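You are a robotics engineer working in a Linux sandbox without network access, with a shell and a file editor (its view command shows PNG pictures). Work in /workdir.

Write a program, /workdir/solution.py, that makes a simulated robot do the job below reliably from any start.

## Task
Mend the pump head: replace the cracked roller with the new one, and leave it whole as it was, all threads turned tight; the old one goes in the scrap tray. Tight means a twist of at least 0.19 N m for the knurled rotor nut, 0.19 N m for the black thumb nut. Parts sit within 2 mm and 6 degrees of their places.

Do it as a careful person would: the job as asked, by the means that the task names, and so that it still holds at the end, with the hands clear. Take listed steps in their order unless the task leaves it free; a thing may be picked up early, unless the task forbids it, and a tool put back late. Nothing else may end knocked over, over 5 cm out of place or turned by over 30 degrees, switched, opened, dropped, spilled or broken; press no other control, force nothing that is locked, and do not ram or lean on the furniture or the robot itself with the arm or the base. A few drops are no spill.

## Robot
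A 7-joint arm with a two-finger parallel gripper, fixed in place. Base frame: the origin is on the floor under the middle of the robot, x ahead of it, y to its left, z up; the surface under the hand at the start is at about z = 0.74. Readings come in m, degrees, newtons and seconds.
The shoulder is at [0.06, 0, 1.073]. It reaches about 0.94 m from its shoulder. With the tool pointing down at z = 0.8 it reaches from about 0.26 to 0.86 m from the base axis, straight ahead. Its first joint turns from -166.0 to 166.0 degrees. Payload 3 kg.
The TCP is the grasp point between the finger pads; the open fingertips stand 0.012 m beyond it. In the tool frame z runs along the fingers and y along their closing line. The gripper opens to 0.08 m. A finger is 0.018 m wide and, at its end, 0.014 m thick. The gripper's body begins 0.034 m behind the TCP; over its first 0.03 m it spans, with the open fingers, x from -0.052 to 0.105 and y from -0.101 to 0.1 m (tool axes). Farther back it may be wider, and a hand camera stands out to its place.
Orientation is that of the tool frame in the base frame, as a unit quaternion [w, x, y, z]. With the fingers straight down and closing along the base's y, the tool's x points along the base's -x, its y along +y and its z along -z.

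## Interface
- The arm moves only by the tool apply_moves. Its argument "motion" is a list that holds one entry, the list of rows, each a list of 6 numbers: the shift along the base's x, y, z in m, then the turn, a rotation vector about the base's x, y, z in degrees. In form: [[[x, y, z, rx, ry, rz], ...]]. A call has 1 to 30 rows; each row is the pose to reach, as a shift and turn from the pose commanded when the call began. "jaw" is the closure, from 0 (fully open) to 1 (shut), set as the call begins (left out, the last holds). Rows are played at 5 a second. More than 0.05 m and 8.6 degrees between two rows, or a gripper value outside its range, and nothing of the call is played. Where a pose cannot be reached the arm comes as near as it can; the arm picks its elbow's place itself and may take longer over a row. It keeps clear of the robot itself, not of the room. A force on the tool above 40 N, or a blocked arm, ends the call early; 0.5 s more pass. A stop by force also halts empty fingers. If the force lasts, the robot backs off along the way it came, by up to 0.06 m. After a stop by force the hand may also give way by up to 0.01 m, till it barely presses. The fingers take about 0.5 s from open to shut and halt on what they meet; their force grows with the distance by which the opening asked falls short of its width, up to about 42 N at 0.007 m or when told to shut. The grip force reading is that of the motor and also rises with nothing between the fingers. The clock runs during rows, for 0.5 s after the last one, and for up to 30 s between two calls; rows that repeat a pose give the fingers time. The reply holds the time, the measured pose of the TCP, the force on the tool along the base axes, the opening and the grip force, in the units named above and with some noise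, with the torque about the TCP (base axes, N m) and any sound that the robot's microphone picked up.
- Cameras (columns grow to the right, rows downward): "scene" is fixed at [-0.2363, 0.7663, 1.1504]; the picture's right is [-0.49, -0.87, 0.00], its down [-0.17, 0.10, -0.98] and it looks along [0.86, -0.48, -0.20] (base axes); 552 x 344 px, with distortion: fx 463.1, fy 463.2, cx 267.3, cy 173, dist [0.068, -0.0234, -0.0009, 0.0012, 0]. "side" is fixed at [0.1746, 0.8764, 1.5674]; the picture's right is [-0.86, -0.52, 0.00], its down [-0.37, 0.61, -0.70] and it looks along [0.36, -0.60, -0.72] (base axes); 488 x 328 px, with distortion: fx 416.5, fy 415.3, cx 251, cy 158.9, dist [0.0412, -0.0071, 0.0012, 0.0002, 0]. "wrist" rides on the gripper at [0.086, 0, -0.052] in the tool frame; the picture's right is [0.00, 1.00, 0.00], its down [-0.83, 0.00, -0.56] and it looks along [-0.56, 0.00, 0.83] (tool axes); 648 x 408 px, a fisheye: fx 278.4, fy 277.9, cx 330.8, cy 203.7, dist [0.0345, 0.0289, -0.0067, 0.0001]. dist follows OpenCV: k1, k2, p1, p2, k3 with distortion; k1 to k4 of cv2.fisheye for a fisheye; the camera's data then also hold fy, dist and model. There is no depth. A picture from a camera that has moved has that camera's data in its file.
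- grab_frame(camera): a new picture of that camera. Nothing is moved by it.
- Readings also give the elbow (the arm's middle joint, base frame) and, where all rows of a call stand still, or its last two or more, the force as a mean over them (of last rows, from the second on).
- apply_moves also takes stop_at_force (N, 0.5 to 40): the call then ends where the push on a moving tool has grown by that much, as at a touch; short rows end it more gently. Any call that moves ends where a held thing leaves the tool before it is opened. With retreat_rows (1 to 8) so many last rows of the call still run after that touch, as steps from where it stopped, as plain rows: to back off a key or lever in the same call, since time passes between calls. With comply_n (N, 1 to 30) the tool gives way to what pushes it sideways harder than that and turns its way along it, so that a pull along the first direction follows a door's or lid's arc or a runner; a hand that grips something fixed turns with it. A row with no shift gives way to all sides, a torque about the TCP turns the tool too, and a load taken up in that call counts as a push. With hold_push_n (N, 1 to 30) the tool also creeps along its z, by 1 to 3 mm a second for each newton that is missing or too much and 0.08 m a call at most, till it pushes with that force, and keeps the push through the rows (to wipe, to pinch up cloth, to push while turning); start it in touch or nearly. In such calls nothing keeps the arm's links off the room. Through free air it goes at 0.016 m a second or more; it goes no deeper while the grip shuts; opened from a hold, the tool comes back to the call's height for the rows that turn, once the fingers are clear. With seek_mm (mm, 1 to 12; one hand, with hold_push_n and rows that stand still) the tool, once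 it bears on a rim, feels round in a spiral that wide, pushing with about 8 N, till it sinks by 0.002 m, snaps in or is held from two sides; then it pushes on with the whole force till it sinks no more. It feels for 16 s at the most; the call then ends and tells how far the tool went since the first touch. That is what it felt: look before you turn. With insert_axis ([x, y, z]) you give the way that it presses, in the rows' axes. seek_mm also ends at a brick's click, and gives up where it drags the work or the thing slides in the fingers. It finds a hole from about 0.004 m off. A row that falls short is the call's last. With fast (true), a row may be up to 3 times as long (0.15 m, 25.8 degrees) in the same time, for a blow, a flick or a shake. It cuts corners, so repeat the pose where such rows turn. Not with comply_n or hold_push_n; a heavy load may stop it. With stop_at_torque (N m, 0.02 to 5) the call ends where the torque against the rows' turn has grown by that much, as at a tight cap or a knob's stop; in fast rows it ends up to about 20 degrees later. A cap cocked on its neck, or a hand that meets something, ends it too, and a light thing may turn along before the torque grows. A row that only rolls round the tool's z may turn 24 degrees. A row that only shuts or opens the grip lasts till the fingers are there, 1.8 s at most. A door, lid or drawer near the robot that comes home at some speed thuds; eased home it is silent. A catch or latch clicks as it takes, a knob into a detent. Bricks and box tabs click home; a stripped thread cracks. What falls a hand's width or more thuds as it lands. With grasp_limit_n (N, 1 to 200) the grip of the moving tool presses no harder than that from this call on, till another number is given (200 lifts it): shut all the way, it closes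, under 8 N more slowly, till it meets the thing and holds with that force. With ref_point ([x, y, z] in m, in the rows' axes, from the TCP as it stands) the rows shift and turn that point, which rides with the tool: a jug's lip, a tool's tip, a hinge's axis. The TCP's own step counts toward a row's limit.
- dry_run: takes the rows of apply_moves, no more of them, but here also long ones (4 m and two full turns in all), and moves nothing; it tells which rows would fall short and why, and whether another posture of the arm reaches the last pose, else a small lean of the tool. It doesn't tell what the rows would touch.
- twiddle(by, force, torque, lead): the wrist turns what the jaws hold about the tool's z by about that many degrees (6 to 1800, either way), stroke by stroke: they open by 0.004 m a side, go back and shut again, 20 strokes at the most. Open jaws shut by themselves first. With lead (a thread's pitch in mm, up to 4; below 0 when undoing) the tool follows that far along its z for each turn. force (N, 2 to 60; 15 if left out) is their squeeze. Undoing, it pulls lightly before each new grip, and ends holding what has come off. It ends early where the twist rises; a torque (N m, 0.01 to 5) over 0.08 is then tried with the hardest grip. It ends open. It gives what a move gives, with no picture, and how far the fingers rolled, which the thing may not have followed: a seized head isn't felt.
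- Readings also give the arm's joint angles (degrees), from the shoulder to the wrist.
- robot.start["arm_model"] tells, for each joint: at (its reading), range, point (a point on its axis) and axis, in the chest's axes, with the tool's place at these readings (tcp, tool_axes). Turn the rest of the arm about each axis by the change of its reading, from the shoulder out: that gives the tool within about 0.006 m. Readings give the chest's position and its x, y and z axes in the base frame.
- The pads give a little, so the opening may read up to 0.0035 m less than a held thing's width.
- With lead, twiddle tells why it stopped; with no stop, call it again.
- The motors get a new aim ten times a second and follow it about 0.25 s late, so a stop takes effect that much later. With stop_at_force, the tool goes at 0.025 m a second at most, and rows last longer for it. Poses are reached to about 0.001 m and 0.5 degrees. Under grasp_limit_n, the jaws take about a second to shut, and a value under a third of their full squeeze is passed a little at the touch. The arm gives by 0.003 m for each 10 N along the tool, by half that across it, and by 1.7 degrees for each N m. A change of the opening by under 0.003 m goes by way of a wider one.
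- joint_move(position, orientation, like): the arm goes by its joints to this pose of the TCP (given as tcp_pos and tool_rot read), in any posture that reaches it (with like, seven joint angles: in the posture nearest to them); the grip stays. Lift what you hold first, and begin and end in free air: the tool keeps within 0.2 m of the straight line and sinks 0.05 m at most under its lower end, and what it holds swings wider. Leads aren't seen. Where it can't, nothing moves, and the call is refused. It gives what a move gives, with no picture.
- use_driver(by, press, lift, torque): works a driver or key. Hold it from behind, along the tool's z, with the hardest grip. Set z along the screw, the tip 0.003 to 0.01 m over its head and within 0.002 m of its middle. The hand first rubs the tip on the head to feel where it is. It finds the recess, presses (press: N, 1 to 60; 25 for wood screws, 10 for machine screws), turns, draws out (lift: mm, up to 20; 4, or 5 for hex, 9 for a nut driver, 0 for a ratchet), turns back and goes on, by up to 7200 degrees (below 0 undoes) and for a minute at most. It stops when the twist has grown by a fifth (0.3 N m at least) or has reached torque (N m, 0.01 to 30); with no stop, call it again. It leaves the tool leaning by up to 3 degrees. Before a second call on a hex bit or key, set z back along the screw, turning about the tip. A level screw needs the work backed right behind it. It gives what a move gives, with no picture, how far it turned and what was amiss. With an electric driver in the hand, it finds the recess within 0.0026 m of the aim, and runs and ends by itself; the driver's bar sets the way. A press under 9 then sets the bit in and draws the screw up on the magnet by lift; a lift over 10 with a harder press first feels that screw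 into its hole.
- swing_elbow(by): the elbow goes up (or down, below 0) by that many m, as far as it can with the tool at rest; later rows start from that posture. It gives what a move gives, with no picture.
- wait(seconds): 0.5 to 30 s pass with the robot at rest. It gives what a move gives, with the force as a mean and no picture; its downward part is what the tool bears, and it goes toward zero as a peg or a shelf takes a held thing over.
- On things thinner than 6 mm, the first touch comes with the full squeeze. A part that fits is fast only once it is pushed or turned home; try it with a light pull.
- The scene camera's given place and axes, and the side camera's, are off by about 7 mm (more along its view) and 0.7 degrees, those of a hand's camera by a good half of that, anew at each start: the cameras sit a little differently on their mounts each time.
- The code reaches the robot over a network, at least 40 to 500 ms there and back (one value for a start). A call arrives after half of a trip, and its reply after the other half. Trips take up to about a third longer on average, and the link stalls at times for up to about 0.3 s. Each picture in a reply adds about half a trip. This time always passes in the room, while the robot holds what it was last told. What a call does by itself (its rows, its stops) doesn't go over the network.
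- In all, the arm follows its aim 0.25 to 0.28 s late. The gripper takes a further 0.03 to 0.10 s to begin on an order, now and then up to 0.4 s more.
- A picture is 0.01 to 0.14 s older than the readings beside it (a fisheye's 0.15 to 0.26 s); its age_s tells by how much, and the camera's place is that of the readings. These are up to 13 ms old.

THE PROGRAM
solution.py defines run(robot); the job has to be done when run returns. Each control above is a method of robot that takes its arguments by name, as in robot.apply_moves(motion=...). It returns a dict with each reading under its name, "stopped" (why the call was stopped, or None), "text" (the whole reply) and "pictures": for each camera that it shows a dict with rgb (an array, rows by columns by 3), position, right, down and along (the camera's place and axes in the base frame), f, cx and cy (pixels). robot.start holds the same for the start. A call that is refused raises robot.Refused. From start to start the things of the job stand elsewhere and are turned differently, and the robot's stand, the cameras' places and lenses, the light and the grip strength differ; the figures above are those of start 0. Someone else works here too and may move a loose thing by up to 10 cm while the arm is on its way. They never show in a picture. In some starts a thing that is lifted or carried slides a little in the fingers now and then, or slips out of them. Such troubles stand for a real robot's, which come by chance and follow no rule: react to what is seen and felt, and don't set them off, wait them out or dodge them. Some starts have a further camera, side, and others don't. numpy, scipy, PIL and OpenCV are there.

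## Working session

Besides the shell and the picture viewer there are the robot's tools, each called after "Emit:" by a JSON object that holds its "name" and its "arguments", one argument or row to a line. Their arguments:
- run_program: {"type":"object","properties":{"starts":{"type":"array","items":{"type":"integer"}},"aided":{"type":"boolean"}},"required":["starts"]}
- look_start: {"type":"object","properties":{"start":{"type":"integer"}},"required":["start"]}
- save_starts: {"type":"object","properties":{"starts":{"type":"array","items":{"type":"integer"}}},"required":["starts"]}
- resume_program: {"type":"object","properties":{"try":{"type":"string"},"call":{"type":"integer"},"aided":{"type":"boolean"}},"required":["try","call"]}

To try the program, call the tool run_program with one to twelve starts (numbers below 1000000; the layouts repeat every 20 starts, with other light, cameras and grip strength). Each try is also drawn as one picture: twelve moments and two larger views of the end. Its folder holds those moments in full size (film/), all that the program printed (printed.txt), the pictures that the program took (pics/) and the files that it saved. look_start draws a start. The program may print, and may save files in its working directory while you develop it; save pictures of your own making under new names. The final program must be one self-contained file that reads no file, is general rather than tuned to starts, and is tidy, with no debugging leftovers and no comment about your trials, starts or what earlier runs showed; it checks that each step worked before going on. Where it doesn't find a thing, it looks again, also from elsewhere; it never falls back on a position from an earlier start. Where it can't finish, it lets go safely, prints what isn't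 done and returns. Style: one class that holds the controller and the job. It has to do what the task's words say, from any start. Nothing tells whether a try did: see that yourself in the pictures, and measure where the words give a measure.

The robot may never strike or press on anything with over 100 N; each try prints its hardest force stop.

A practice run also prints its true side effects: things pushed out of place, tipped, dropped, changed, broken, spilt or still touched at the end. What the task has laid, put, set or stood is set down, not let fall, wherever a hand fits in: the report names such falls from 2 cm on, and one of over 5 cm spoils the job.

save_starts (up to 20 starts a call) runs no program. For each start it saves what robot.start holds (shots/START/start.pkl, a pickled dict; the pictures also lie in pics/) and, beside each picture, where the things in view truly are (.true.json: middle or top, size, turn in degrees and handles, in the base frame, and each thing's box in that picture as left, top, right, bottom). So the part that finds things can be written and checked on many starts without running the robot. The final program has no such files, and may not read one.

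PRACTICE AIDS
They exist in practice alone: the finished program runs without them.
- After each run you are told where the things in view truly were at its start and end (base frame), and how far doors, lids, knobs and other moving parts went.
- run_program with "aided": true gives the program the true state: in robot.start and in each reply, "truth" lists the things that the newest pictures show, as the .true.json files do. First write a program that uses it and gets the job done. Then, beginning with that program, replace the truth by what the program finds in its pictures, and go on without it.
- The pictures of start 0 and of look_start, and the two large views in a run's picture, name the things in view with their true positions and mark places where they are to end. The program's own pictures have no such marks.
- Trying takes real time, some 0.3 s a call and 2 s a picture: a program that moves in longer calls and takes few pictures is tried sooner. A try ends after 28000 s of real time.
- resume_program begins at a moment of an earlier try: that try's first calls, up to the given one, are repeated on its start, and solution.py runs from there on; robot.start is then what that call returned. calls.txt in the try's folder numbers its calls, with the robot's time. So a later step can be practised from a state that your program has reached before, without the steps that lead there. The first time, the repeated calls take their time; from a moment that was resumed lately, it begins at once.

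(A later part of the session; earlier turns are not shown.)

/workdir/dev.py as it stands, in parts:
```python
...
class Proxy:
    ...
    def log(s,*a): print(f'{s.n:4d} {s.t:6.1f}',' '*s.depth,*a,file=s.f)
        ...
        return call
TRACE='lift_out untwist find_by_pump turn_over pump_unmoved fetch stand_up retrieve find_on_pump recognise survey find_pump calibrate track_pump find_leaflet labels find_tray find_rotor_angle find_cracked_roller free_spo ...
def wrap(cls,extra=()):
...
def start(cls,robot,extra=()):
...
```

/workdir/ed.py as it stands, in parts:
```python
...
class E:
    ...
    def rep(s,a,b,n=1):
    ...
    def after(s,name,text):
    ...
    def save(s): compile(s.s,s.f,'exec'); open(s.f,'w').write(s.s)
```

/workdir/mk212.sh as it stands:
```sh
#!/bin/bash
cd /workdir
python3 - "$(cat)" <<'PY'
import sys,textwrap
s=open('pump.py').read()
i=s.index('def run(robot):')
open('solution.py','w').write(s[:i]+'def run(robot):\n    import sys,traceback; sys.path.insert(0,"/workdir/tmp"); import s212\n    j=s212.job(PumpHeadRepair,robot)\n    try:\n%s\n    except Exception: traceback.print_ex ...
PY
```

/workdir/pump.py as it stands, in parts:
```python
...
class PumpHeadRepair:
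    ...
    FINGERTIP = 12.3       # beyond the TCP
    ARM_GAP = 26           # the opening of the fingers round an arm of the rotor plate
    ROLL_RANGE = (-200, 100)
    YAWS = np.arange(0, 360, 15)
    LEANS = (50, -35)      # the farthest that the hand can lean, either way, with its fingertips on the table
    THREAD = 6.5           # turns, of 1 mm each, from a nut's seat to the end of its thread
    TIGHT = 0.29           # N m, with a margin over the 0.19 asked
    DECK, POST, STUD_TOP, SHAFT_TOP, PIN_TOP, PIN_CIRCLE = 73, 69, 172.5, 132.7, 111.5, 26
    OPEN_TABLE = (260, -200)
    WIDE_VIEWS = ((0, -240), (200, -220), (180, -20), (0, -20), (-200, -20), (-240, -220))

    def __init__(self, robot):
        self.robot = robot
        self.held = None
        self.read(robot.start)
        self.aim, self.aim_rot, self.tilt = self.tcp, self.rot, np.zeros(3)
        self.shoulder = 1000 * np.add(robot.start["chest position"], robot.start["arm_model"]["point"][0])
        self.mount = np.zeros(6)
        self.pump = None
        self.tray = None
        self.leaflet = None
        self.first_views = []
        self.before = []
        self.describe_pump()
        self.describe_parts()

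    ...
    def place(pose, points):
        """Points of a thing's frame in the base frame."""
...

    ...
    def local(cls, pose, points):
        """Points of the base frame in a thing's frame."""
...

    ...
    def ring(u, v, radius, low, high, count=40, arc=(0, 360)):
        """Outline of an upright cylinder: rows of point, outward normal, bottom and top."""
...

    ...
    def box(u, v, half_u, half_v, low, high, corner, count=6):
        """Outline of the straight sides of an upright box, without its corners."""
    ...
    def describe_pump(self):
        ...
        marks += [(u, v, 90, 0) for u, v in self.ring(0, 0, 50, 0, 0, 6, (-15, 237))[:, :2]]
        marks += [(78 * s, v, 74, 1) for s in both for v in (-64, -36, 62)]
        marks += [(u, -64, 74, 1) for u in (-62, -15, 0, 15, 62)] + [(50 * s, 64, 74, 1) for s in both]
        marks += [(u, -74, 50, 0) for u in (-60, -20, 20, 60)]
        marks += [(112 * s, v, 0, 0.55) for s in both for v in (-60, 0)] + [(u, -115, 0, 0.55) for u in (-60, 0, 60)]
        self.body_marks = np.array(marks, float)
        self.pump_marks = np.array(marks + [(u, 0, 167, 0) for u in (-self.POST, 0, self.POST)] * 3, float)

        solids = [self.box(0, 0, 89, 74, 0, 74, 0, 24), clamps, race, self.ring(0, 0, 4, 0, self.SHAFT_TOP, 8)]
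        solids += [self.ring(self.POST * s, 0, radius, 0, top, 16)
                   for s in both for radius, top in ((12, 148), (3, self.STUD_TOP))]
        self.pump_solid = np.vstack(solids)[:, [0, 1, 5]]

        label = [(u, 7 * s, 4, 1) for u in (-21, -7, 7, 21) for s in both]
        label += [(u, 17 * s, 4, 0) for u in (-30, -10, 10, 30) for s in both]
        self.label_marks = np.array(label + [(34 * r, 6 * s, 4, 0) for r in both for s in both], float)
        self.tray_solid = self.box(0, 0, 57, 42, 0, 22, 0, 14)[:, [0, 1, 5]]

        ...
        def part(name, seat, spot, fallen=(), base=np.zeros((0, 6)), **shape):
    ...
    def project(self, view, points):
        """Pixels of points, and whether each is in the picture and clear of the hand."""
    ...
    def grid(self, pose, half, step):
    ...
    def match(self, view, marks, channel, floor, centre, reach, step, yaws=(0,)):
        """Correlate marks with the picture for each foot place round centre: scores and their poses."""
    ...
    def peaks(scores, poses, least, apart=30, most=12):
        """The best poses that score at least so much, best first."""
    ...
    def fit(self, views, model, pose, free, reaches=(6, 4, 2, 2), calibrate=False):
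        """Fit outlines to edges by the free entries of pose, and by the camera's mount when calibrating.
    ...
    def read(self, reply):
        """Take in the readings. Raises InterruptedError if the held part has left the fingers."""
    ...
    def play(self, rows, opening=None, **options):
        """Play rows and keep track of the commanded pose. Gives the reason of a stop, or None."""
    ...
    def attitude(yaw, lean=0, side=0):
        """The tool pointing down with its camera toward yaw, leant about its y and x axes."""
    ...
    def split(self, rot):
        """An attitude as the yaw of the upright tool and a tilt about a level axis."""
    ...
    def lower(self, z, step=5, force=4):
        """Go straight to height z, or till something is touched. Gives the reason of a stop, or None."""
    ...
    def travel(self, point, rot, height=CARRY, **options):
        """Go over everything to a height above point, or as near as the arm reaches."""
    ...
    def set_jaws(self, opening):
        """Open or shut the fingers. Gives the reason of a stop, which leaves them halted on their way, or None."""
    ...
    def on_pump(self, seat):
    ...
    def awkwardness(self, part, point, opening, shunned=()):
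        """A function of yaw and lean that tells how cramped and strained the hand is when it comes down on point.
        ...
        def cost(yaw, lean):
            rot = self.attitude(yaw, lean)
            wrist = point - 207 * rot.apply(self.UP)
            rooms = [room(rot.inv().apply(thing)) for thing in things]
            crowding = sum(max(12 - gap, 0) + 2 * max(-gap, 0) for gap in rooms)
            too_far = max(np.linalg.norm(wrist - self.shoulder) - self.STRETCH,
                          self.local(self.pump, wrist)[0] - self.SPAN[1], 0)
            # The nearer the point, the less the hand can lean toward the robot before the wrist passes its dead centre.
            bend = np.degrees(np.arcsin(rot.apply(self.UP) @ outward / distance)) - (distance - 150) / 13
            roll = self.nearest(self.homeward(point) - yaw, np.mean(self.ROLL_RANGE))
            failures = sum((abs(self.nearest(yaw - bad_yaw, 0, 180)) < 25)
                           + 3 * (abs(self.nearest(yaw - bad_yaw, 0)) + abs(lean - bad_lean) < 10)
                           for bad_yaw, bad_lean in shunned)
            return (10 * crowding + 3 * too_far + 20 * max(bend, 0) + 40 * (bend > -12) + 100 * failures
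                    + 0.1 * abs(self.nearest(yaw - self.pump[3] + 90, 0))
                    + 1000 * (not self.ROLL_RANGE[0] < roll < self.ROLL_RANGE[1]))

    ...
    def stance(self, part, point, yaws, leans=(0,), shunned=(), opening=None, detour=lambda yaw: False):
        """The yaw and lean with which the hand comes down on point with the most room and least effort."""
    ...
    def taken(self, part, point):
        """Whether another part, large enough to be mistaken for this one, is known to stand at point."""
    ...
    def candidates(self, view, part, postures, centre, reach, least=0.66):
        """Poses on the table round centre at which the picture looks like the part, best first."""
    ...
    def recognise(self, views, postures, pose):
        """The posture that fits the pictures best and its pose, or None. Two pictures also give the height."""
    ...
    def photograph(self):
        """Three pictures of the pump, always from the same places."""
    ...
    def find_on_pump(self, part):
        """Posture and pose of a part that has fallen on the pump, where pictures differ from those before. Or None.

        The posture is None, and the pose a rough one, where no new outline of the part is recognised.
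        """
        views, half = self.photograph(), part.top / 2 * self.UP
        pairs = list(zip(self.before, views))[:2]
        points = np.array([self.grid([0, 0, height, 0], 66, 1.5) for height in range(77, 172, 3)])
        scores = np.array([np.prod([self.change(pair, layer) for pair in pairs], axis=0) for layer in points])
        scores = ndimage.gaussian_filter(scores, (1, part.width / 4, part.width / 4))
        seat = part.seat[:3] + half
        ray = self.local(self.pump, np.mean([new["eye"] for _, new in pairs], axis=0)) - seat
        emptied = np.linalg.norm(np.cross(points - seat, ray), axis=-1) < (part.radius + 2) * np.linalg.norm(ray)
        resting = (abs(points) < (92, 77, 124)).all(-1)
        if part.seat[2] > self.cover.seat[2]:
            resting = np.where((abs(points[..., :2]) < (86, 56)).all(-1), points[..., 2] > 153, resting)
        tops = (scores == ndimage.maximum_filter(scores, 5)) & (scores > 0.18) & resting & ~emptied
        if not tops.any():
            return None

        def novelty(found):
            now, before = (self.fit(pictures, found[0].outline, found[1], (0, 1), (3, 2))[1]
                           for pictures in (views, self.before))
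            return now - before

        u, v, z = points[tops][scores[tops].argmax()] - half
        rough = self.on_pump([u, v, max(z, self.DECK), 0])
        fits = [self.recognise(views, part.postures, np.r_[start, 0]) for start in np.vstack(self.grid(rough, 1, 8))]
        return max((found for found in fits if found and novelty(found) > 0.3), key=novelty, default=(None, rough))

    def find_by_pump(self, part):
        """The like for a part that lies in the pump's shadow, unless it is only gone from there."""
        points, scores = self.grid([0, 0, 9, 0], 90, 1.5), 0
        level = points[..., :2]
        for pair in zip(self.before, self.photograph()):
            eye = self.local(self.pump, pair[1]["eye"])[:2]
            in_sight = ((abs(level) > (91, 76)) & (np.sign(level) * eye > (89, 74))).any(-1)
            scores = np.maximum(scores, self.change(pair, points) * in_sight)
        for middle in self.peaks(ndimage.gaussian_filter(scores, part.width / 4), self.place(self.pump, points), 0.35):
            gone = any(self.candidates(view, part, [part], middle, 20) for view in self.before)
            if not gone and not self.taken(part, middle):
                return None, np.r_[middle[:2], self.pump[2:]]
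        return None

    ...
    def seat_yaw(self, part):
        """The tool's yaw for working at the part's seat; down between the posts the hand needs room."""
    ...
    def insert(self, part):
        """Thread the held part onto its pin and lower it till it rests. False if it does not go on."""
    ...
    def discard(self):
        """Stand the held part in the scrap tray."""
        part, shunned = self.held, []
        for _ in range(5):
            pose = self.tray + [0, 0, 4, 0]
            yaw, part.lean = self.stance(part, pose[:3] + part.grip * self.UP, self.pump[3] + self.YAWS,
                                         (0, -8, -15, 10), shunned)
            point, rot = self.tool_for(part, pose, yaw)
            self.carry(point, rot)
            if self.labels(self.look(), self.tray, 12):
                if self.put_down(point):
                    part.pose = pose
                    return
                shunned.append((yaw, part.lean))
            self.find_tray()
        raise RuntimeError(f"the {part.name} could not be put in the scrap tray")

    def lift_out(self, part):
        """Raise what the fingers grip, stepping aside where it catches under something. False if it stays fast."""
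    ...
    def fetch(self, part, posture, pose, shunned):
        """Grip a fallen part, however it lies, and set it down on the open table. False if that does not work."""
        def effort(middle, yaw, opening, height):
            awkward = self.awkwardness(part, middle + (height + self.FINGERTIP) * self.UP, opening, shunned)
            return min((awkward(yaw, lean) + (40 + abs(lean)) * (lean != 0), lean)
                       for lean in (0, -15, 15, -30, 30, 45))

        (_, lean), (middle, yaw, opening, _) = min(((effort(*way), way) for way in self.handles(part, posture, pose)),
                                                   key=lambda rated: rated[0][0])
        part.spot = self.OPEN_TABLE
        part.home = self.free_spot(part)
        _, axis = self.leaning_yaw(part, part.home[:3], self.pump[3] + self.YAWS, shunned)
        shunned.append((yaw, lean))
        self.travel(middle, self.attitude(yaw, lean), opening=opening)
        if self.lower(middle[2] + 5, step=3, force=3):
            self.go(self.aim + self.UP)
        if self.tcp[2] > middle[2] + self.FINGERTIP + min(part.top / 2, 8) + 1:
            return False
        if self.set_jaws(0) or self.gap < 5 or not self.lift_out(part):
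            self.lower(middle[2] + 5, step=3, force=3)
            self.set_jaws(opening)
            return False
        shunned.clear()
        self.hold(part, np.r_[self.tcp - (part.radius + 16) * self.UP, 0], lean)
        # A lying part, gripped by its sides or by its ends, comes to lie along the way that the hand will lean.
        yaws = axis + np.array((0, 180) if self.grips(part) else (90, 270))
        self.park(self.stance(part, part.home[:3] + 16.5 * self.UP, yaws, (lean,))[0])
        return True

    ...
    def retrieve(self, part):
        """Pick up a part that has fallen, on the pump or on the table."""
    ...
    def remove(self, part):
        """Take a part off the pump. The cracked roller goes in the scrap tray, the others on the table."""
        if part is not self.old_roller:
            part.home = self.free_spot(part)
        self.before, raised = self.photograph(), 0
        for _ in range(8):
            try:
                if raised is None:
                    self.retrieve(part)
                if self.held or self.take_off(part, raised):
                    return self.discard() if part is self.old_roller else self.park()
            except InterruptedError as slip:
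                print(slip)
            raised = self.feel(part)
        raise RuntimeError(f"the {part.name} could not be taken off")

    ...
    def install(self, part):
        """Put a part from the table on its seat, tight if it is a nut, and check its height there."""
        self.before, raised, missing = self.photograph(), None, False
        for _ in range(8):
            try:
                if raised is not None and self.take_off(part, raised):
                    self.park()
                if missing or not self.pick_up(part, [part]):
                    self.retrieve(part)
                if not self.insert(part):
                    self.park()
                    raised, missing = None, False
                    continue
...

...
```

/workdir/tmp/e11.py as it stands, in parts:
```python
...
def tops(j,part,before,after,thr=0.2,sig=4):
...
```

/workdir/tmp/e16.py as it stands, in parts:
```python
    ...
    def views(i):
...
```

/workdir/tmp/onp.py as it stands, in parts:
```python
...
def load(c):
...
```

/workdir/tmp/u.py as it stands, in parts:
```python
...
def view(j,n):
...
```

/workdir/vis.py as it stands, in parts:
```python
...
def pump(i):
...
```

View /workdir/tmp/geo.png

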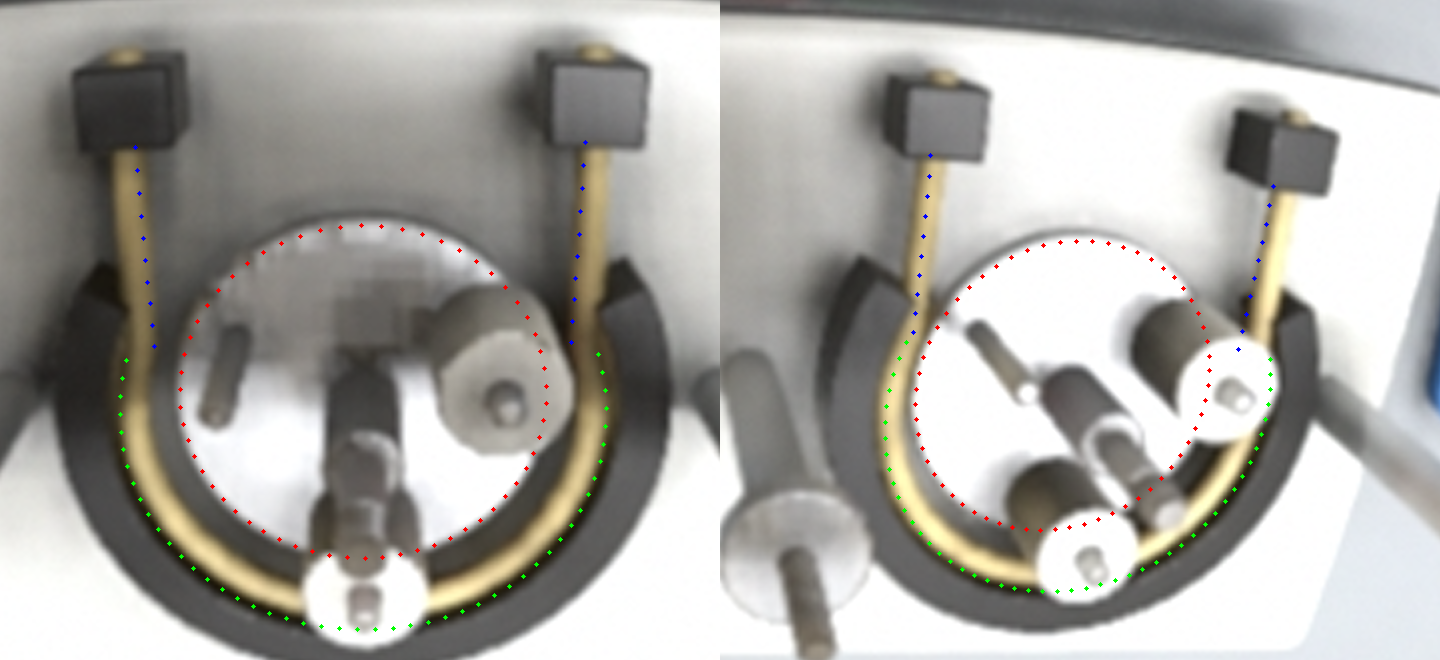

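```bash
cd /workdir; python3 - <<'P'
from ed import E
e=E()
e.rep("""        solids = [self.box(0, 0, 89, 74, 0, 74, 0, 24), clamps, race, self.ring(0, 0, 4, 0, self.SHAFT_TOP, 8)]
""","""        rotor = [self.ring(0, 0, 35, 0, 78), self.ring(0, 0, 4, 0, self.SHAFT_TOP, 8)]
        tube = [self.ring(0, 0, 41, 0, 86, 36, (-20, 205)), *(self.box(39 * s, -33, 2, 17, 0, 86, 0) for s in both)]
        solids = [self.box(0, 0, *self.HOUSING, 0, 74, 0, 24), clamps, race, *rotor, *tube]
""")
e.rep("""    OPEN_TABLE = (260, -200)
""","""    HOUSING = (89, 74)     # half its width and depth
    OPEN_TABLE = (260, -200)
""")
e.rep("""            in_sight = ((abs(level) > (91, 76)) & (np.sign(level) * eye > (89, 74))).any(-1)
""","""            in_sight = ((abs(level) - 2 > self.HOUSING) & (np.sign(level) * eye > self.HOUSING)).any(-1)
""")
e.rep("""            crowding = sum(max(12 - gap, 0) + 2 * max(-gap, 0) for gap in rooms)
""","""            crowding = sum(max(12 - gap, 0) + 2 * max(-gap, 0) + 10 * (gap < 1) for gap in rooms)
""")
e.rep("""            awkward = self.awkwardness(part, middle + (height + self.FINGERTIP) * self.UP, opening, shunned)
            return min((awkward(yaw, lean) + (40 + abs(lean)) * (lean != 0), lean)
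                       for lean in (0, -15, 15, -30, 30, 45))
""","""            way_down = [self.awkwardness(part, middle + (height + self.FINGERTIP + above) * self.UP, opening, shunned)
                        for above in (0, 6, 18)]
            return min((np.mean([awkward(yaw, lean) for awkward in way_down]) + (40 + abs(lean)) * (lean != 0), lean)
                       for lean in (0, -15, 15, -30, 30, 45))
""")
e.rep("""        if self.set_jaws(0) or self.gap < 5 or not self.lift_out(part):
            self.lower(middle[2] + 5, step=3, force=3)
""","""        if self.set_jaws(0) or self.gap < 5 or not self.lift_out(part):
            if self.gap < 5:
                self.vacant.append(pose)
            self.lower(middle[2] + 5, step=3, force=3)
""")
e.rep("""        self.before = []
""","""        self.before = []   # pictures of the pump from before the current part was moved
        self.vacant = []   # places that look changed since then, but where the part is not
""")
e.rep("""        self.before, raised = self.photograph(), 0
""","""        self.before, self.vacant, raised = self.photograph(), [], 0
""")
e.rep("""        self.before, raised, missing = self.photograph(), None, False
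""","""        self.before, self.vacant, raised, missing = self.photograph(), [part.pose], None, False
""")
e.rep('''"""The like for a part that lies in the pump's shadow, unless it is only gone from there."""''','''"""No posture and a rough pose for a part in the pump's shadow, where a picture differs from before. Or None."""''')
e.rep("""            gone = any(self.candidates(view, part, [part], middle, 20) for view in self.before)
            if not gone and not self.taken(part, middle):
""","""            if not self.taken(part, middle) and all(np.hypot(*(middle - pose[:3])[:2]) > 18 for pose in self.vacant):
""")
e.after('fetch','''
    def slide_clear(self, part, pose):
        """Draw a part on the pump's deck to a roomier place, with a light press on its top. Gives whether it has."""
        foot = self.local(self.pump, pose[:3])
        places = np.vstack(self.grid([*foot, 0], 8, 3))
        room = np.linalg.norm(places[:, None, :2] - self.pump_solid[:, :2], axis=-1).min(1)
        way = places[np.argmax(room * (abs(places[:, :2]) < self.HOUSING).all(1))] - foot
        if not self.DECK - 10 < foot[2] < self.DECK + 25 or np.linalg.norm(way) < 5:
            return False
        way = self.place([0, 0, 0, self.pump[3]], way)
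        touch = pose[:3] + (min(part.top, part.width) + self.FINGERTIP) * self.UP
        yaw, _ = self.stance(part, touch + way / 2, self.pump[3] + self.YAWS, opening=1)
        self.travel(touch, self.attitude(yaw), opening=0)
        if not self.lower(touch[2] - 8, step=3, force=3) or self.tcp[2] > touch[2] + 15:
            return False
        self.play([np.r_[share * way, 0, 0, 0] for share in np.r_[0, np.linspace(0, 1, 15)]], hold_push_n=3)
        return True
''')
e.rep("""            for _ in range(5):
                found = None if part is self.cover else find(part)
                if found is None or self.fetch(part, *found, shunned):
                    break
""","""            for attempt in range(6):
                found = None if part is self.cover else find(part)
                if found and attempt % 3 == 1 and self.slide_clear(part, found[1]):
                    shunned.clear()
                elif found is None or self.fetch(part, *found, shunned):
                    break
""")
e.save()
s=open('dev.py').read()
s=s.replace("'lift_out untwist","'slide_clear lift_out untwist")
open('dev.py','w').write(s)
P
awk 'length>120' pump.py
cat > tmp/sy.py <<'P'
import sys,pickle,importlib.util,numpy as np,glob,re
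sys.path.insert(0,'/workdir'); import off
def mod(f):
    s=importlib.util.spec_from_file_location('m',f); m=importlib.util.module_from_spec(s); s.loader.exec_module(m); return m
A,B=mod('old/pump_v11.py'),mod('pump.py')
for run in sorted(glob.glob('runs/0{}*'.format('41')))+sorted(glob.glob('runs/036*')):
    L=open(run+'/log.txt').read().split('\n'); g=lambda k:[off.num(l.split(k)[1]) for l in L if re.search(' '+k+r' \[',l)]
    if not g('cracked'): continue
    out=[]
    for M in (A,B):
        class R: start=pickle.load(open('shots/%d/start.pkl'%(int(run.split('start')[1])%20),'rb'))
        j=M.PumpHeadRepair(R); j.pump=g('pump')[0][:4]; j.leaflet=g('leaflet')[0][:4] if g('leaflet') else None; j.tray=g('tray')[0][:4]
        r=[]
        for p in j.parts[:5]: p.pose=j.on_pump([*p.spot,0,0])
        r.append(j.seat_yaw(j.rotor_nut)); j.rotor_nut.pose=j.on_pump([*j.rotor_nut.spot,0,0])
        j.plate.seat=g('rotor')[0]; r.append(j.seat_yaw(j.plate)); j.plate.pose=j.on_pump([*j.plate.spot,0,0])
        seat=g('cracked')[0]; j.old_roller.seat=seat; j.new_roller.seat=seat.copy(); j.new_roller.pose=j.on_pump([110,-175,0,0])
        rim=j.ring(0,0,11,0,104,16)[:,[0,1,5]]; s=seat[:3]*[1,1,0]
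        j.pump_solid=np.vstack([j.pump_solid]+[j.place([0,0,0,t],s)+rim for t in(120,240)]+([s+j.ring(0,0,3,0,111.5,8)[:,[0,1,5]]] if M is B else []))
        r.append(j.seat_yaw(j.old_roller)); out.append(np.round(np.array(r)-j.pump[3]))
    print(run,seat[:2],*out,'' if (out[0]==out[1]).all() else 'DIFF')
P
python3 tmp/sy.py
```

```text
runs/041_start179 [ 22.6 -12.9] [-90. 315.   0.] [-90. 315.   0.] 
runs/041_start180 [ 22.6 -12.9] [-90. 225.   0.] [-90. 225.   0.] 
runs/041_start181 [ 22.6 -12.9] [-90. 225.   0.] [-90. 225.   0.] 
runs/041_start182 [ 22.6 -12.9] [-90. 225.   0.] [-90. 225.   0.] 
runs/041_start183 [ 22.4 -13.1] [-90. 225.   0.] [-90. 225.   0.] 
runs/041_start184 [ 22.6 -12.9] [-90. 315.   0.] [-90. 315.   0.] 
runs/041_start185 [ 22.6 -12.9] [-90. 315.   0.] [-90. 315.   0.] 
runs/041_start212 [ 22.5 -13. ] [-90. 315.   0.] [-90. 315.   0.] 
runs/036_start167 [ 22.5 -13. ] [-90. 225.   0.] [-90. 225.   0.] 
runs/036_start168 [ 22.5 -13. ] [-90. 225.   0.] [-90. 225.   0.] 
runs/036_start169 [ 22.5 -13. ] [-90. 225.   0.] [-90. 225.   0.] 
runs/036_start170 [ 22.5 -13. ] [-90. 225.   0.] [-90. 225.   0.] 
runs/036_start171 [ 22.6 -12.9] [-90. 225.   0.] [-90. 225.   0.] 
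runs/036_start172 [ 22.5 -13. ] [-90. 225.   0.] [-90. 225.   0.] 
runs/036_start173 [ 22.5 -13. ] [-90. 225.   0.] [-90. 225.   0.] 
runs/036_start174 [ 22.5 -13. ] [-90. 315.   0.] [-90. 315.   0.] 
runs/036_start175 [ 22.5 -13. ] [-90. 225.   0.] [-90. 225.   0.] 
runs/036_start176 [ 22.5 -13. ] [-90. 225.   0.] [-90. 225.   0.] 
runs/036_start177 [ 22.5 -13. ] [-90. 315.   0.] [-90. 315.   0.] 
runs/036_start178 [ 22.5 -13. ] [-90. 225.   0.] [-90. 225.   0.] 
```

```bash
cd /workdir; ./mk212.sh <<'P'
part=j.new_roller; rng=np.random.default_rng(1)
j.pump_solid=np.vstack([j.pump_solid,j.new_roller.seat[:3]*[1,1,0]+j.ring(0,0,3,0,j.PIN_TOP,8)[:,[0,1,5]]])
j.thumb_nuts[1].pose=np.array([618,13,j.pump[2],0]); j.thumb_nuts[0].pose=np.array([380,192,j.pump[2],0])
j.vacant=[np.array([464,278,740,0])]
for k in range(7):
    j.retrieve(part); print(k,'retrieved',j.robot.n)
    if k==6: break
    at=j.place(j.pump,[rng.uniform(-30,35),rng.uniform(-50,-22),rng.uniform(150,170)])
    rot=j.attitude(j.pump[3]-90,rng.uniform(-25,25),rng.uniform(-8,8))
    j.travel(at,rot); j.lower(at[2]); j.held=None; j.robot.log('X DROP',j.local(j.pump,j.tcp)); j.set_jaws(36); part.pose=np.r_[j.tcp[:2],j.pump[2:]]
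P
```

```text
(no output)
```

Emit:
{"name": "resume_program", "arguments": {
  "try": "040_start212",
  "call": 507,
  "aided": true
}}

```text
start 212: the program ran to its end; ended at 1553 s after 245 calls; force stops 1, the hardest at 40 N; side effects: none; picture: runs/045_start212/film.png
truly, at the start (base frame, m): roller middle [0.598, 0.358, 0.831], turned -45.0 degrees; roller middle [0.555, 0.346, 0.831], turned -45.0 degrees; roller middle [0.464, 0.278, 0.753], turned 40.0 degrees; rotor plate middle [0.584, 0.343, 0.853], turned -45.0 degrees; pump cover middle [0.58, 0.339, 0.899], turned -45.0 degrees; nylon spacer middle [0.531, 0.388, 0.897], turned -45.0 degrees; nylon spacer middle [0.629, 0.291, 0.897], turned -45.0 degrees; knurled rotor nut middle [0.58, 0.339, 0.868], turned -45.0 degrees; black thumb nut middle [0.531, 0.388, 0.907], turned -45.0 degrees; black thumb nut middle [0.629, 0.291, 0.907], turned -45.0 degrees; cracked roller middle [0.587, 0.314, 0.831], turned -45.0 degrees; scrap top [0.683, 0.166, 0.744], turned -154.0 degrees
truly, at the end (base frame, m): roller middle [0.597, 0.357, 0.831], turned -45.0 degrees; roller middle [0.554, 0.346, 0.831], turned -46.0 degrees; roller middle [0.606, -0.034, 0.751], turned 53.0 degrees; rotor plate middle [0.482, 0.193, 0.748], turned 0.0 degrees; pump cover middle [0.297, 0.32, 0.751], turned -45.0 degrees; nylon spacer middle [0.478, 0.093, 0.744], turned -45.0 degrees; nylon spacer middle [0.53, 0.041, 0.744], turned -45.0 degrees; knurled rotor nut middle [0.424, 0.249, 0.746], turned 22.0 degrees; black thumb nut middle [0.38, 0.192, 0.746], turned 150.0 degrees; black thumb nut middle [0.618, 0.013, 0.746], turned -147.0 degrees; cracked roller middle [0.682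, 0.166, 0.757], turned -90.0 degrees; scrap top [0.683, 0.166, 0.744], turned -154.0 degrees; scrap tray middle [0.683, 0.166, 0.751], turned -154.0 degrees; roller pump middle [0.579, 0.339, 0.826], turned -45.0 degrees
0 retrieved 88
1 retrieved 149
2 retrieved 244
Traceback (most recent call last):
  File "solution.py", line 1375, in run
    j.travel(at,rot); j.lower(at[2]); j.held=None; j.robot.log('X DROP',j.local(j.pump,j.tcp)); j.set_jaws(36); part.pose=np.r_[j.tcp[:2],j.pump[2:]]
    ~~~~~~~~^^^^^^^^
  File "solution.py", line 482, in travel
    self.rise()
    ~~~~~~~~~^^
  File "solution.py", line 455, in rise
    self.go(np.r_[self.aim[:2], height], step=15 if self.held else 25)
    ~~~~~~~^^^^^^^^^^^^^^^^^^^^^^^^^^^^^^^^^^^^^^^^^^^^^^^^^^^^^^^^^^^
  File "solution.py", line 441, in go
    stop = self.play(rows, **options)
  File "solution.py", line 387, in play
    self.read(self.robot.apply_moves(motion=[(rows * [1e-3, 1e-3, 1e-3, 1, 1, 1]).tolist()], **options))
    ~~~~~~~~~^^^^^^^^^^^^^^^^^^^^^^^^^^^^^^^^^^^^^^^^^^^^^^^^^^^^^^^^^^^^^^^^^^^^^^^^^^^^^^^^^^^^^^^^^^^
  File "solution.py", line 377, in read
    raise InterruptedError(f"the {part.name} slipped out of the fingers")
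InterruptedError: the new roller slipped out of the fingers
```

```bash
cd /workdir; cp old/pump_v11.py solution.py; d=$(ls -d runs/* | tail -1); grep -E "T find|< find_(on|by).*None cpu|X DROP|[<!] (fetch|slide_clear|retrieve|pick_up|stand_up)" $d/log.txt | cut -c1-200
```

```text
   9  970.3   T find_on_pump new roller lying [ 18.8 -45.8  83.5] err [-0.2  0.4 -0.3] tilt 90
  16  995.9   < fetch new roller = False cpu 0.2
  26 1009.0   T find_on_pump new roller lying [ 18.8 -45.6  83.5] err [-0.1  0.5 -0.3] tilt 90
  30 1033.1   < slide_clear new roller = True cpu 0.0
  40 1046.8   T find_on_pump new roller lying [  8.  -52.5  83. ] err [ 0.3  0.4 -0.8] tilt 90
  53 1090.4   < fetch new roller = True cpu 0.2
  73 1139.8    < stand_up new roller = None cpu 0.1
  88 1174.4   < pick_up new roller = True cpu 1.9
  88 1174.4  < retrieve new roller = None cpu 23.9
  91 1185.3  X DROP [  3.  -22.9 153. ]
 102 1198.3   T find_on_pump new roller lying [ -4.4 -66.7  84.1] err [-0.4  0.3  0.2] tilt 89
 115 1242.2   < fetch new roller = True cpu 0.2
 134 1289.9    < stand_up new roller = None cpu 0.1
 149 1324.7   < pick_up new roller = True cpu 1.9
 149 1324.7  < retrieve new roller = None cpu 9.1
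 152 1335.3  X DROP [ -2.5 -27.2 157.9]
 163 1347.8   T find_on_pump new roller None [ 15.  -58.5  86. ] err [ 9.  -8.8  2.2] tilt 90
 173 1377.5   < fetch new roller = False cpu 0.3
 183 1389.2   T find_on_pump new roller lying [ 11.7 -57.9  83.7] err [ 0.1  0.1 -0.1] tilt 90
 187 1411.8   < slide_clear new roller = True cpu 0.0
 197 1423.5   T find_on_pump new roller lying [  5.7 -55.4  83. ] err [-0.3  1.  -0.9] tilt 90
 210 1467.8   < fetch new roller = True cpu 0.2
 229 1515.8    < stand_up new roller = None cpu 0.1
 244 1550.6   < pick_up new roller = True cpu 1.8
 244 1550.6  < retrieve new roller = None cpu 24.5
```

```bash
cd /workdir; sed -n '/^ 15[0-9]/,/^ 174/p' runs/045_start212/log.txt | cut -c1-250 | grep -v wait; cat > tmp/r45.py <<'P'
import sys; sys.path.insert(0,'/workdir/tmp')
import u,cv2,numpy as np,glob,re
j=u.load('040_start212',[580,339,740,315]); j.before=[u.view(j,n) for n in (72,73,74)]
L=open('runs/045_start212/log.txt').read().split('\n')
i=[k for k,l in enumerate(L) if l.startswith(' 163') and 'T find' in l][0]
ns=[int(l.split()[-1]) for l in L[:i] if '. picture' in l][-3:]
j.files=sorted(glob.glob('runs/045_start212/pics/*wrist.png'),key=lambda f:int(f.split('/')[-1].split('_')[0]))
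print(len(j.files),ns,j.files[:2])
j.pump=np.array([579.1,339,739.2,314.5]); views=[u.view(j,n) for n in ns]; part=j.new_roller
rough=j.on_pump([15,-58.5,73,0])
for start in np.vstack(j.grid(rough,2,8)):
    f=j.recognise(views,part.postures,np.r_[start,0])
    if f: print(j.local(j.pump,start),j.local(j.pump,f[1][:3]),f[1][3]-j.pump[3],[j.fit(p,f[0].outline,f[1],(0,1),(3,2))[1] for p in (views,j.before)])
row=[]
for v in views:
    p,_=j.project(v,j.place(j.pump,np.array([[8,-58,84.]]))); x,y=p[0].astype(int)
    row.append(cv2.resize(v['rgb'].astype(np.uint8)[max(y-50,0):max(y-50,0)+100,x-70:x+70,::-1],None,fx=3,fy=3,interpolation=cv2.INTER_CUBIC))
cv2.imwrite('tmp/r45.png',np.hstack(row))
P
python3 tmp/r45.py
```

```text
 150 1328.2  . apply 14  [ 259.5 -243.7  215.6] j7=-47 F=[ 0.4 -0.6 -0.5] Mz=-0.01 w=21.1   
 151 1332.0  . apply 15  [ -3.4 -26.8 215.2] j7=-18 F=[ 0.6 -0.7 -0.3] Mz=0.01 w=21.1   
 152 1335.3  . apply 13 {'stop_at_force': 4} [ -2.5 -27.2 157.9] j7=-19 F=[ 0.  -0.1  0. ] Mz=0.01 w=21.1   
 152 1335.3  X DROP [ -2.5 -27.2 157.9]
 153 1336.7  . apply 2 {'jaw': 0.55} [ -2.5 -27.2 157.9] j7=-19 F=[-0.3  0.1 -0.1] Mz=-0.02 w=35.9   
 153 1336.7  > retrieve new roller
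 153 1336.7   > find_on_pump new roller
 153 1336.7    > track_pump
 154 1338.2     . apply 4  [ -3.2 -27.6 214.7] j7=-18 F=[-0.2 -0.1  0.2] Mz=-0.01 w=35.9   
 155 1339.4     . apply 2  [ -0.5   0.2 214.8] j7=-12 F=[ 0.5 -0.1  0.2] Mz=-0.01 w=35.9   
 157 1340.7     . picture 24
 157 1340.7    < track_pump = view cpu 0.0
 157 1340.7    pump [579.1 339.  739.2 314.6]
 158 1342.7    . apply 4  [ 94.7   0.1 239.8] j7=-21 F=[-0.8  1.1  0.4] Mz=-0.01 w=35.9   
 160 1344.0    . picture 25
 161 1346.5    . apply 7  [-95.7   0.8 239.1] j7=-2 F=[ 0.1  0.2 -1. ] Mz=0.03 w=35.9   
 163 1347.8    . picture 26
 163 1347.8    < recognise = None cpu 0.7
 163 1347.8    < recognise = None cpu 0.7
 163 1347.8    < recognise = None cpu 0.7
 163 1347.8    < recognise = (lying, [541.  291.2 817.6  44.3]) cpu 0.8
 163 1347.8    < recognise = None cpu 0.9
 163 1347.8    < recognise = None cpu 0.9
 163 1347.8    < recognise = None cpu 0.8
 163 1347.8    < recognise = None cpu 0.7
 163 1347.8    < recognise = None cpu 0.7
 163 1347.8   < find_on_pump new roller = (None, [548.  287.2 812.2 314.6]) cpu 7.6
 163 1347.8   T find_on_pump new roller None [ 15.  -58.5  86. ] err [ 9.  -8.8  2.2] tilt 90
 163 1347.8   > fetch new roller None [548.  287.2 812.2 314.6] ()
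 163 1347.8    > free_spot new roller
 164 1358.9     . apply 11  [ 129.2 -225.9  214.6] j7=-32 F=[-0.6  0.  -0.9] Mz=0.02 w=35.9   
 166 1360.2     . picture 27
 166 1360.2    < free_spot new roller = [583.7 -21.7 739.2 314.6] cpu 0.1
 167 1362.9    . apply 7 {'jaw': np.float64(0.5)} [ 14.9 -57.9 215.2] j7=-15 F=[ 0.4  0.2 -0.3] Mz=0.0 w=40.3   
 168 1369.7    . apply 30 {'stop_at_force': 3} [ 15.6 -57.8 126.6] j7=-15 F=[ 0.7  0.1 -0.1] Mz=0.0 w=40.3   
 169 1372.6    . apply 14 {'stop_at_force': 3} [ 14.9 -58.4 103.6] j7=-15 F=[-0.6  0.6  0.4] Mz=0.0 w=40.3 r 11: TOUCH  
 170 1373.7    . apply 2  [ 14.7 -58.5 104.9] j7=-15 F=[ 0.5 -0.2 -0.1] Mz=-0.01 w=40.3   
 171 1374.9    . apply 2 {'jaw': 1.0} [ 14.5 -58.2 106.3] j7=-15 F=[-0.8 -0.4  2.4] Mz=0.0 w=0.0 r 2: the force on the tool passed its limit at 40 N (the readings are from after the stop); the commanded pose is now the measured one  
 172 1376.1    . apply 7 {'stop_at_force': 3} [ 14.5 -58.3 106.3] j7=-15 F=[-0.4 -1.4  2.5] Mz=-0.04 w=0.0 r 2: TOUCH  
 173 1377.5    . apply 2 {'jaw': np.float64(0.5)} [ 14.5 -58.3 106.2] j7=-15 F=[-0.1 -0.   0.1] Mz=0.02 w=40.2   
 173 1377.5   < fetch new roller = False cpu 0.3
 173 1377.5   > find_on_pump new roller
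 173 1377.5    > track_pump
 174 1379.4     . apply 6  [ 14.4 -58.2 215. ] j7=-14 F=[-0.6  0.5 -0.6] Mz=0.02 w=40.2   
38 [24, 25, 26] ['runs/045_start212/pics/568_wrist.png', 'runs/045_start212/pics/571_wrist.png']
[ 15.  -66.5  73. ] [ 13.6 -60.2  68. ] -271.12686746952255 [np.float64(0.5245901639344263), np.float64(0.4642857142857143)]
[ -1.  -58.5  73. ] [  2.2 -58.4  72.2] -282.7070155703861 [np.float64(0.6666666666666666), np.float64(0.19047619047619047)]
[ 31.  -50.5  73. ] [ 30.3 -51.2  80.5] -264.4160719188527 [np.float64(0.42857142857142855), np.float64(0.36904761904761907)]
```

View /workdir/tmp/r45.png

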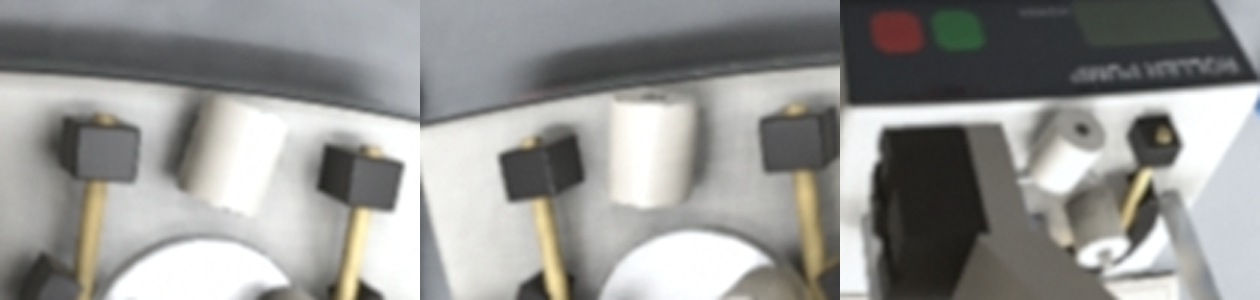

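```bash
cd /workdir; cat > tmp/ont3.py <<'P'
import sys; sys.path.insert(0,'/workdir/tmp')
import pickle,onp,u,glob,cv2,numpy as np,time
from multiprocessing import Pool
C=pickle.load(open('tmp/onp.pkl','rb'))
C.append(dict(run='045',name='new roller',true=np.array([2.2,-58.7,83.7]),tilt=90))
def one(i):
    c=C[i]
    if c['run']=='045':
        j=u.load('040_start212',[580,339,740,315]); j.before=[u.view(j,n) for n in (72,73,74)]
        j.files=sorted(glob.glob('runs/045_start212/pics/*wrist.png'),key=lambda f:int(f.split('/')[-1].split('_')[0]))
        j.pump=np.array([579.1,339,739.2,314.5]); views=[u.view(j,n) for n in (23,24,25)]; part=j.new_roller; j.photograph=lambda:views
    else: j,part,views=onp.load(c)
    old=c['run'][:3]=='025'
    if old: views=views[1:]; j.before=j.before[:2]
    rec=j.recognise; j.recognise=lambda *a:None
    rough=j.find_on_pump(part) if not old else (None,j.on_pump([*(c['true']+[10,3,-5-part.top/2]),0]))
    if rough is None: return f'{i} none'
    rough=rough[1]; rough[2]=max(rough[2],j.pump[2]+73)
    t=time.process_time()
    s=f"{i} {c['run']} {c['name']} tilt {c['tilt']} rough err {j.local(j.pump,rough[:3])-c['true']}"
    for k,posture in enumerate(part.postures):
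        maps=[j.match(v,posture.marks,part.channel,part.floor,rough,18,1.5,np.arange(0,posture.period or 1,15 if not part.period else 5)) for v in views]
        sc=sum(m[0] for m in maps)/len(maps)
        P=j.peaks(sc,maps[0][1],0.01,apart=5,most=4)
        s+=f"\n     posture {k}: "+' '.join(f"{(j.local(j.pump,p[:3])-c['true'])[:2]}" for p in P)+f' best {sc.max():.2f}'
    return s+f' cpu {time.process_time()-t:.1f}'
with Pool(2) as p:
    for s in p.imap(one,[0,1,3,4,5,6,7,8,9,12,13,15,22,24,25,26]): print(s)
P
OMP_NUM_THREADS=1 python3 tmp/ont3.py
```

```text
0 025_start112 spacer tilt 0 rough err [10.  3. -9.]
     posture 0: [-2.7  3. ] [ 1.5 -1.3] [-8.  4.] [2.6 4. ] best 0.83
     posture 1: [0.5 1.9] [ 3.6 -3.4] [ 8.9 -2.3] [ 7.9 -7.6] best 0.80 cpu 0.0
1 025_start112 new roller tilt 90 rough err [ 10.    3.  -10.4]
     posture 0: [ 2.6 -2.3] [-2.7 -3.4] [ 6.8 21. ] [16.4 22.1] best 0.33
     posture 1: [-2.7 -1.2] [ 2.6 -2.3] [-3.8  4.1] [1.5 3. ] best 0.80 cpu 0.0
3 025_start113 thumb nut tilt 0 rough err [10.   3.  -5.2]
     posture 0: [ 0.5 -0.2] [5.8 0.9] [ 4.7 -4.4] [1.5 5.1] best 0.82
     posture 1: [ 0.5 -0.2] [5.8 0.9] [ 4.7 -4.4] [1.5 5.1] best 0.82
     posture 2: [ 1.5 -3.4] [-4.9  5.1] [0.5 1.9] [5.8 0.9] best 0.68 cpu 0.0
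4 025_start115 cracked roller tilt 114 rough err [ 10.   3. -15.]
     posture 0: [ 0.4 -0.1] [ 1.5 -5.4] [-0.6  5.2] [4.7 4.1] best 0.92
     posture 1: [-1.7  2. ] [ 2.5 -2.3] [-2.8 -3.3] [3.6 3. ] best 0.94
     posture 2: [-1.7  2. ] [ 2.5 -2.3] [-2.8 -3.3] [3.6 3. ] best 0.94 cpu 0.1
5 025_start120 spacer tilt 0 rough err [10.  3. -9.]
     posture 0: [-2.7  3. ] [ 1.5 -1.2] [2.6 4.1] [-3.8 -2.3] best 0.77
     posture 1: [-0.6  0.9] [ 5.7 -1.2] [4.7 4.1] [ 1.5 -5.5] best 0.77 cpu 0.0
6 025_start120 rotor nut tilt 0 rough err [10.  3. -5.]
     posture 0: [ 0.4 -0.2] [  1.5 -14. ] [13.2 -8.7] [  6.8 -12.9] best 0.83
     posture 1: [ 0.4 -0.2] [  1.5 -14. ] [13.2 -8.7] [  6.8 -12.9] best 0.83
     posture 2: [33.3  0.8] [ 1.5 -7.6] [10.  -3.4] [15.3 23.1] best 0.68 cpu 0.0
7 025_start123 new roller tilt 0 rough err [ 10.    3.  -13.1]
     posture 0: [1.5 0.8] [  0.5 -12.9] [ 7.8 11.5] [14.2  3. ] best 0.91
     posture 1: [3.6 5.1] [-0.6  0.8] [ 6.8 -0.2] [-5.9 -0.2] best 0.74 cpu 0.0
8 025_start129 new roller tilt 90 rough err [ 10.    3.  -10.4]
     posture 0: [ 0.5 -2.3] [ 7.9 22.1] [-1.7 -8.7] [ 6.8 10.4] best 0.33
     posture 1: [ 2.6 -2.3] [-0.6 -7.6] [-3.8 -2.3] [-0.6  3. ] best 0.86 cpu 0.0
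9 029_start146 new roller tilt 0 rough err [ 11.5   0.8 -12.7]
     posture 0: [0.9 0.8] [-11.8   2.9] [-0.2 12.4] [25.3 12.5] best 0.78
     posture 1: [2.  6.1] [  2.  -15.1] [-4.4  6.1] [ 0.9 11.4] best 0.58 cpu 0.0
12 030_start152 new roller tilt 0 rough err [ 13.4   2.3 -12.5]
     posture 0: [0.7 0. ] [ 6.9 10.7] [16.3 22.5] [11.2  6.5] best 0.87
     posture 1: [-0.3 -3.2] [0.7 2.1] [-5.6 -2.2] [4.9 6.4] best 0.74 cpu 0.0
13 030_start152 new roller tilt 0 rough err [ 3.1 -0.5 -3.5]
     posture 0: [ 3.1 -0.5] [-2.2  0.5] [ 3.  12.2] [  3.3 -13.2] best 0.50
     posture 1: [-1.1 -0.5] [4.2 0.6] [3.  5.9] [-6.4  0.4] best 0.70 cpu 0.0
15 030_start154 new roller tilt 90 rough err [-3.9  8.6 -7.6]
     posture 0: [-15.6  16.1] [-5.   7.6] [ 3.5 -3.1] [-22.    5.5] best 0.69
     posture 1: [-0.8 -3. ] [-12.4  21.4] [3.5 1.2] [-17.7  20.4] best 0.75 cpu 0.0
22 036_start170 cracked roller tilt 180 rough err [ 0.1 -0.5 -9.3]
     posture 0: [-2.  -0.5] [-0.9 -5.8] [ 3.3 -1.6] [-6.2 -4.7] best 0.90
     posture 1: [1.2 0.6] [-4.1 -0.5] [ 0.1 -4.7] [-5.2 -5.8] best 0.87
     posture 2: [1.2 0.6] [-4.1 -0.5] [ 0.1 -4.7] [-5.2 -5.8] best 0.87 cpu 0.1
24 040_start212 new roller tilt 90 rough err [  6.2   3.9 -10.8]
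     posture 0: [16.7 16.7] [ 7.1 28.3] [10.4 10.3] [-5.5  4.9] best 0.27
     posture 1: [-2.3  3.8] [-3.3 -1.5] [3.  2.8] [-3.4  9.1] best 0.59 cpu 0.0
25 040_start212 new roller tilt 90 rough err [  4.6   2.5 -10.8]
     posture 0: [16.2 16.4] [ 6.7 11. ] [-6.   4.5] [ 5.5 26.9] best 0.28
     posture 1: [-0.7  3.5] [-1.7 -1.8] [ -5.9 -12.4] [-2.9  9.9] best 0.59 cpu 0.0
26 045 new roller tilt 90 rough err [ 12.8   0.2 -10.7]
     posture 0: [-2.  -4.2] [-7.3 -5.3] [33.  -4.9] [ 5.2 16. ] best 0.25
     posture 1: [-1.   1.1] [ 0.1 -4.2] [-5.2 -3.1] [4.3 2.2] best 0.75 cpu 0.0
```

```bash
cd /workdir; python3 - <<'P'
from ed import E
e=E()
a=e.s.index("        if not tops.any():\n            return None\n\n        def novelty")
b=e.s.index("    def find_by_pump")
e.s=e.s[:a]+'''        if not tops.any():
            return None
        u, v, z = points[tops][scores[tops].argmax()] - half
        rough = self.on_pump([u, v, max(z, self.DECK), 0])
        return self.newcomer(views, part, rough) or (None, rough)

'''+e.s[b:]
e.after('change','''
    def newcomer(self, views, part, rough):
        """The posture and pose near rough whose outline shows in these pictures, but not in those before. Or None."""
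        def novelty(found):
            now, before = (self.fit(pictures, found[0].outline, found[1], (0, 1), (3, 2))[1]
                           for pictures in (views, self.before))
            return now - before

        fits = []
        for posture in part.postures:
            scores, poses = zip(*(self.match(view, posture.marks, part.channel, part.floor, rough, 18, 1.5,
                                             range(0, posture.period or 1, 10)) for view in views))
            fits += [self.recognise(views, part.postures, pose)
                     for pose in self.peaks(np.mean(scores, axis=0), poses[0], 0.3, apart=4, most=3)]
        return max((found for found in fits if found and novelty(found) > 0.3), key=novelty, default=None)
''')
e.rep("The posture is None, and the pose a rough one, where no new outline of the part is recognised.","The posture is None, and the pose a rough one, where the part's outline is not recognised.")
e.save()
s=open('tmp/ont3.py').read()
a=s.index("    rec=j.recognise"); b=s.index("with Pool")
s=s[:a]+'''    t=time.process_time()
    if old:
        rough=j.on_pump([*(c['true']+[10,3,-5-part.top/2]),0]); rough[2]=max(rough[2],j.pump[2]+73)
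        f=j.newcomer(views,part,rough) or (None,rough)
    else: f=j.find_on_pump(part)
    if f is None: return f'{i} none'
    k=[k for k,p in enumerate(part.postures) if p is f[0]]
    return f"{i} {c['run']} {c['name']} tilt {c['tilt']} posture {k} err {(j.local(j.pump,f[1][:3])-c['true'])[:2]} foot {f[1][2]-j.pump[2]:.1f} cpu {time.process_time()-t:.1f}"
'''+s[b:].replace("[0,1,3,4,5,6,7,8,9,12,13,15,22,24,25,26]","range(27)")
open('tmp/ont4.py','w').write(s)
P
OMP_NUM_THREADS=1 python3 tmp/ont4.py
```

```text
0 025_start112 spacer tilt 0 posture [0] err [0.7 0.4] foot 153.7 cpu 2.9
1 025_start112 new roller tilt 90 posture [1] err [ 0.  -1.9] foot 72.9 cpu 1.8
2 025_start112 new roller tilt 0 posture [] err [10.  3.] foot 73.4 cpu 2.2
3 025_start113 thumb nut tilt 0 posture [0] err [-0.3  0.6] foot 72.7 cpu 4.4
4 025_start115 cracked roller tilt 114 posture [] err [10.  3.] foot 73.0 cpu 7.0
5 025_start120 spacer tilt 0 posture [0] err [0.2 0.5] foot 154.0 cpu 2.6
6 025_start120 rotor nut tilt 0 posture [0] err [-0.3  0.5] foot 72.9 cpu 5.1
7 025_start123 new roller tilt 0 posture [0] err [1.  0.6] foot 72.7 cpu 2.9
8 025_start129 new roller tilt 90 posture [1] err [-0.   0.1] foot 73.4 cpu 1.9
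9 029_start146 new roller tilt 0 posture [0] err [0.7 0.3] foot 72.3 cpu 4.8
10 029_start147 rotor plate tilt 0 posture [0] err [ 4.5 -2.8] foot 72.9 cpu 2.4
11 none
12 030_start152 new roller tilt 0 posture [0] err [ 0.7 -0.4] foot 72.6 cpu 5.1
13 030_start152 new roller tilt 0 posture [0] err [0.5 0.2] foot 72.6 cpu 4.2
14 030_start152 rotor plate tilt 179 posture [1] err [0.8 5.7] foot 73.5 cpu 2.4
15 030_start154 new roller tilt 90 posture [1] err [ 0.6 -0. ] foot 78.4 cpu 3.4
16 032_start155 rotor plate tilt 180 posture [1] err [0.7 5.3] foot 73.0 cpu 2.2
17 032_start155 rotor plate tilt 170 posture [1] err [2.2 4.4] foot 74.5 cpu 2.6
18 033_start150 rotor plate tilt 18 posture [] err [ 5.9 -2.7] foot 73.0 cpu 2.3
19 033_start162 rotor plate tilt 0 posture [0] err [ 1.2 -5. ] foot 73.4 cpu 2.6
20 033_start166 rotor plate tilt 168 posture [1] err [-0.9  5.6] foot 74.4 cpu 2.5
21 036_start167 rotor plate tilt 180 posture [1] err [0.2 5.5] foot 73.1 cpu 2.3
22 036_start170 cracked roller tilt 180 posture [0] err [-0.2  0.1] foot 90.0 cpu 11.1
23 036_start171 rotor plate tilt 0 posture [0] err [ 2.2 -4. ] foot 72.3 cpu 2.5
24 040_start212 new roller tilt 90 posture [1] err [-0.5  0.2] foot 72.9 cpu 2.6
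25 040_start212 new roller tilt 90 posture [1] err [-0.1 -0. ] foot 72.5 cpu 2.6
26 045 new roller tilt 90 posture [1] err [0.7 0. ] foot 73.7 cpu 2.8
```

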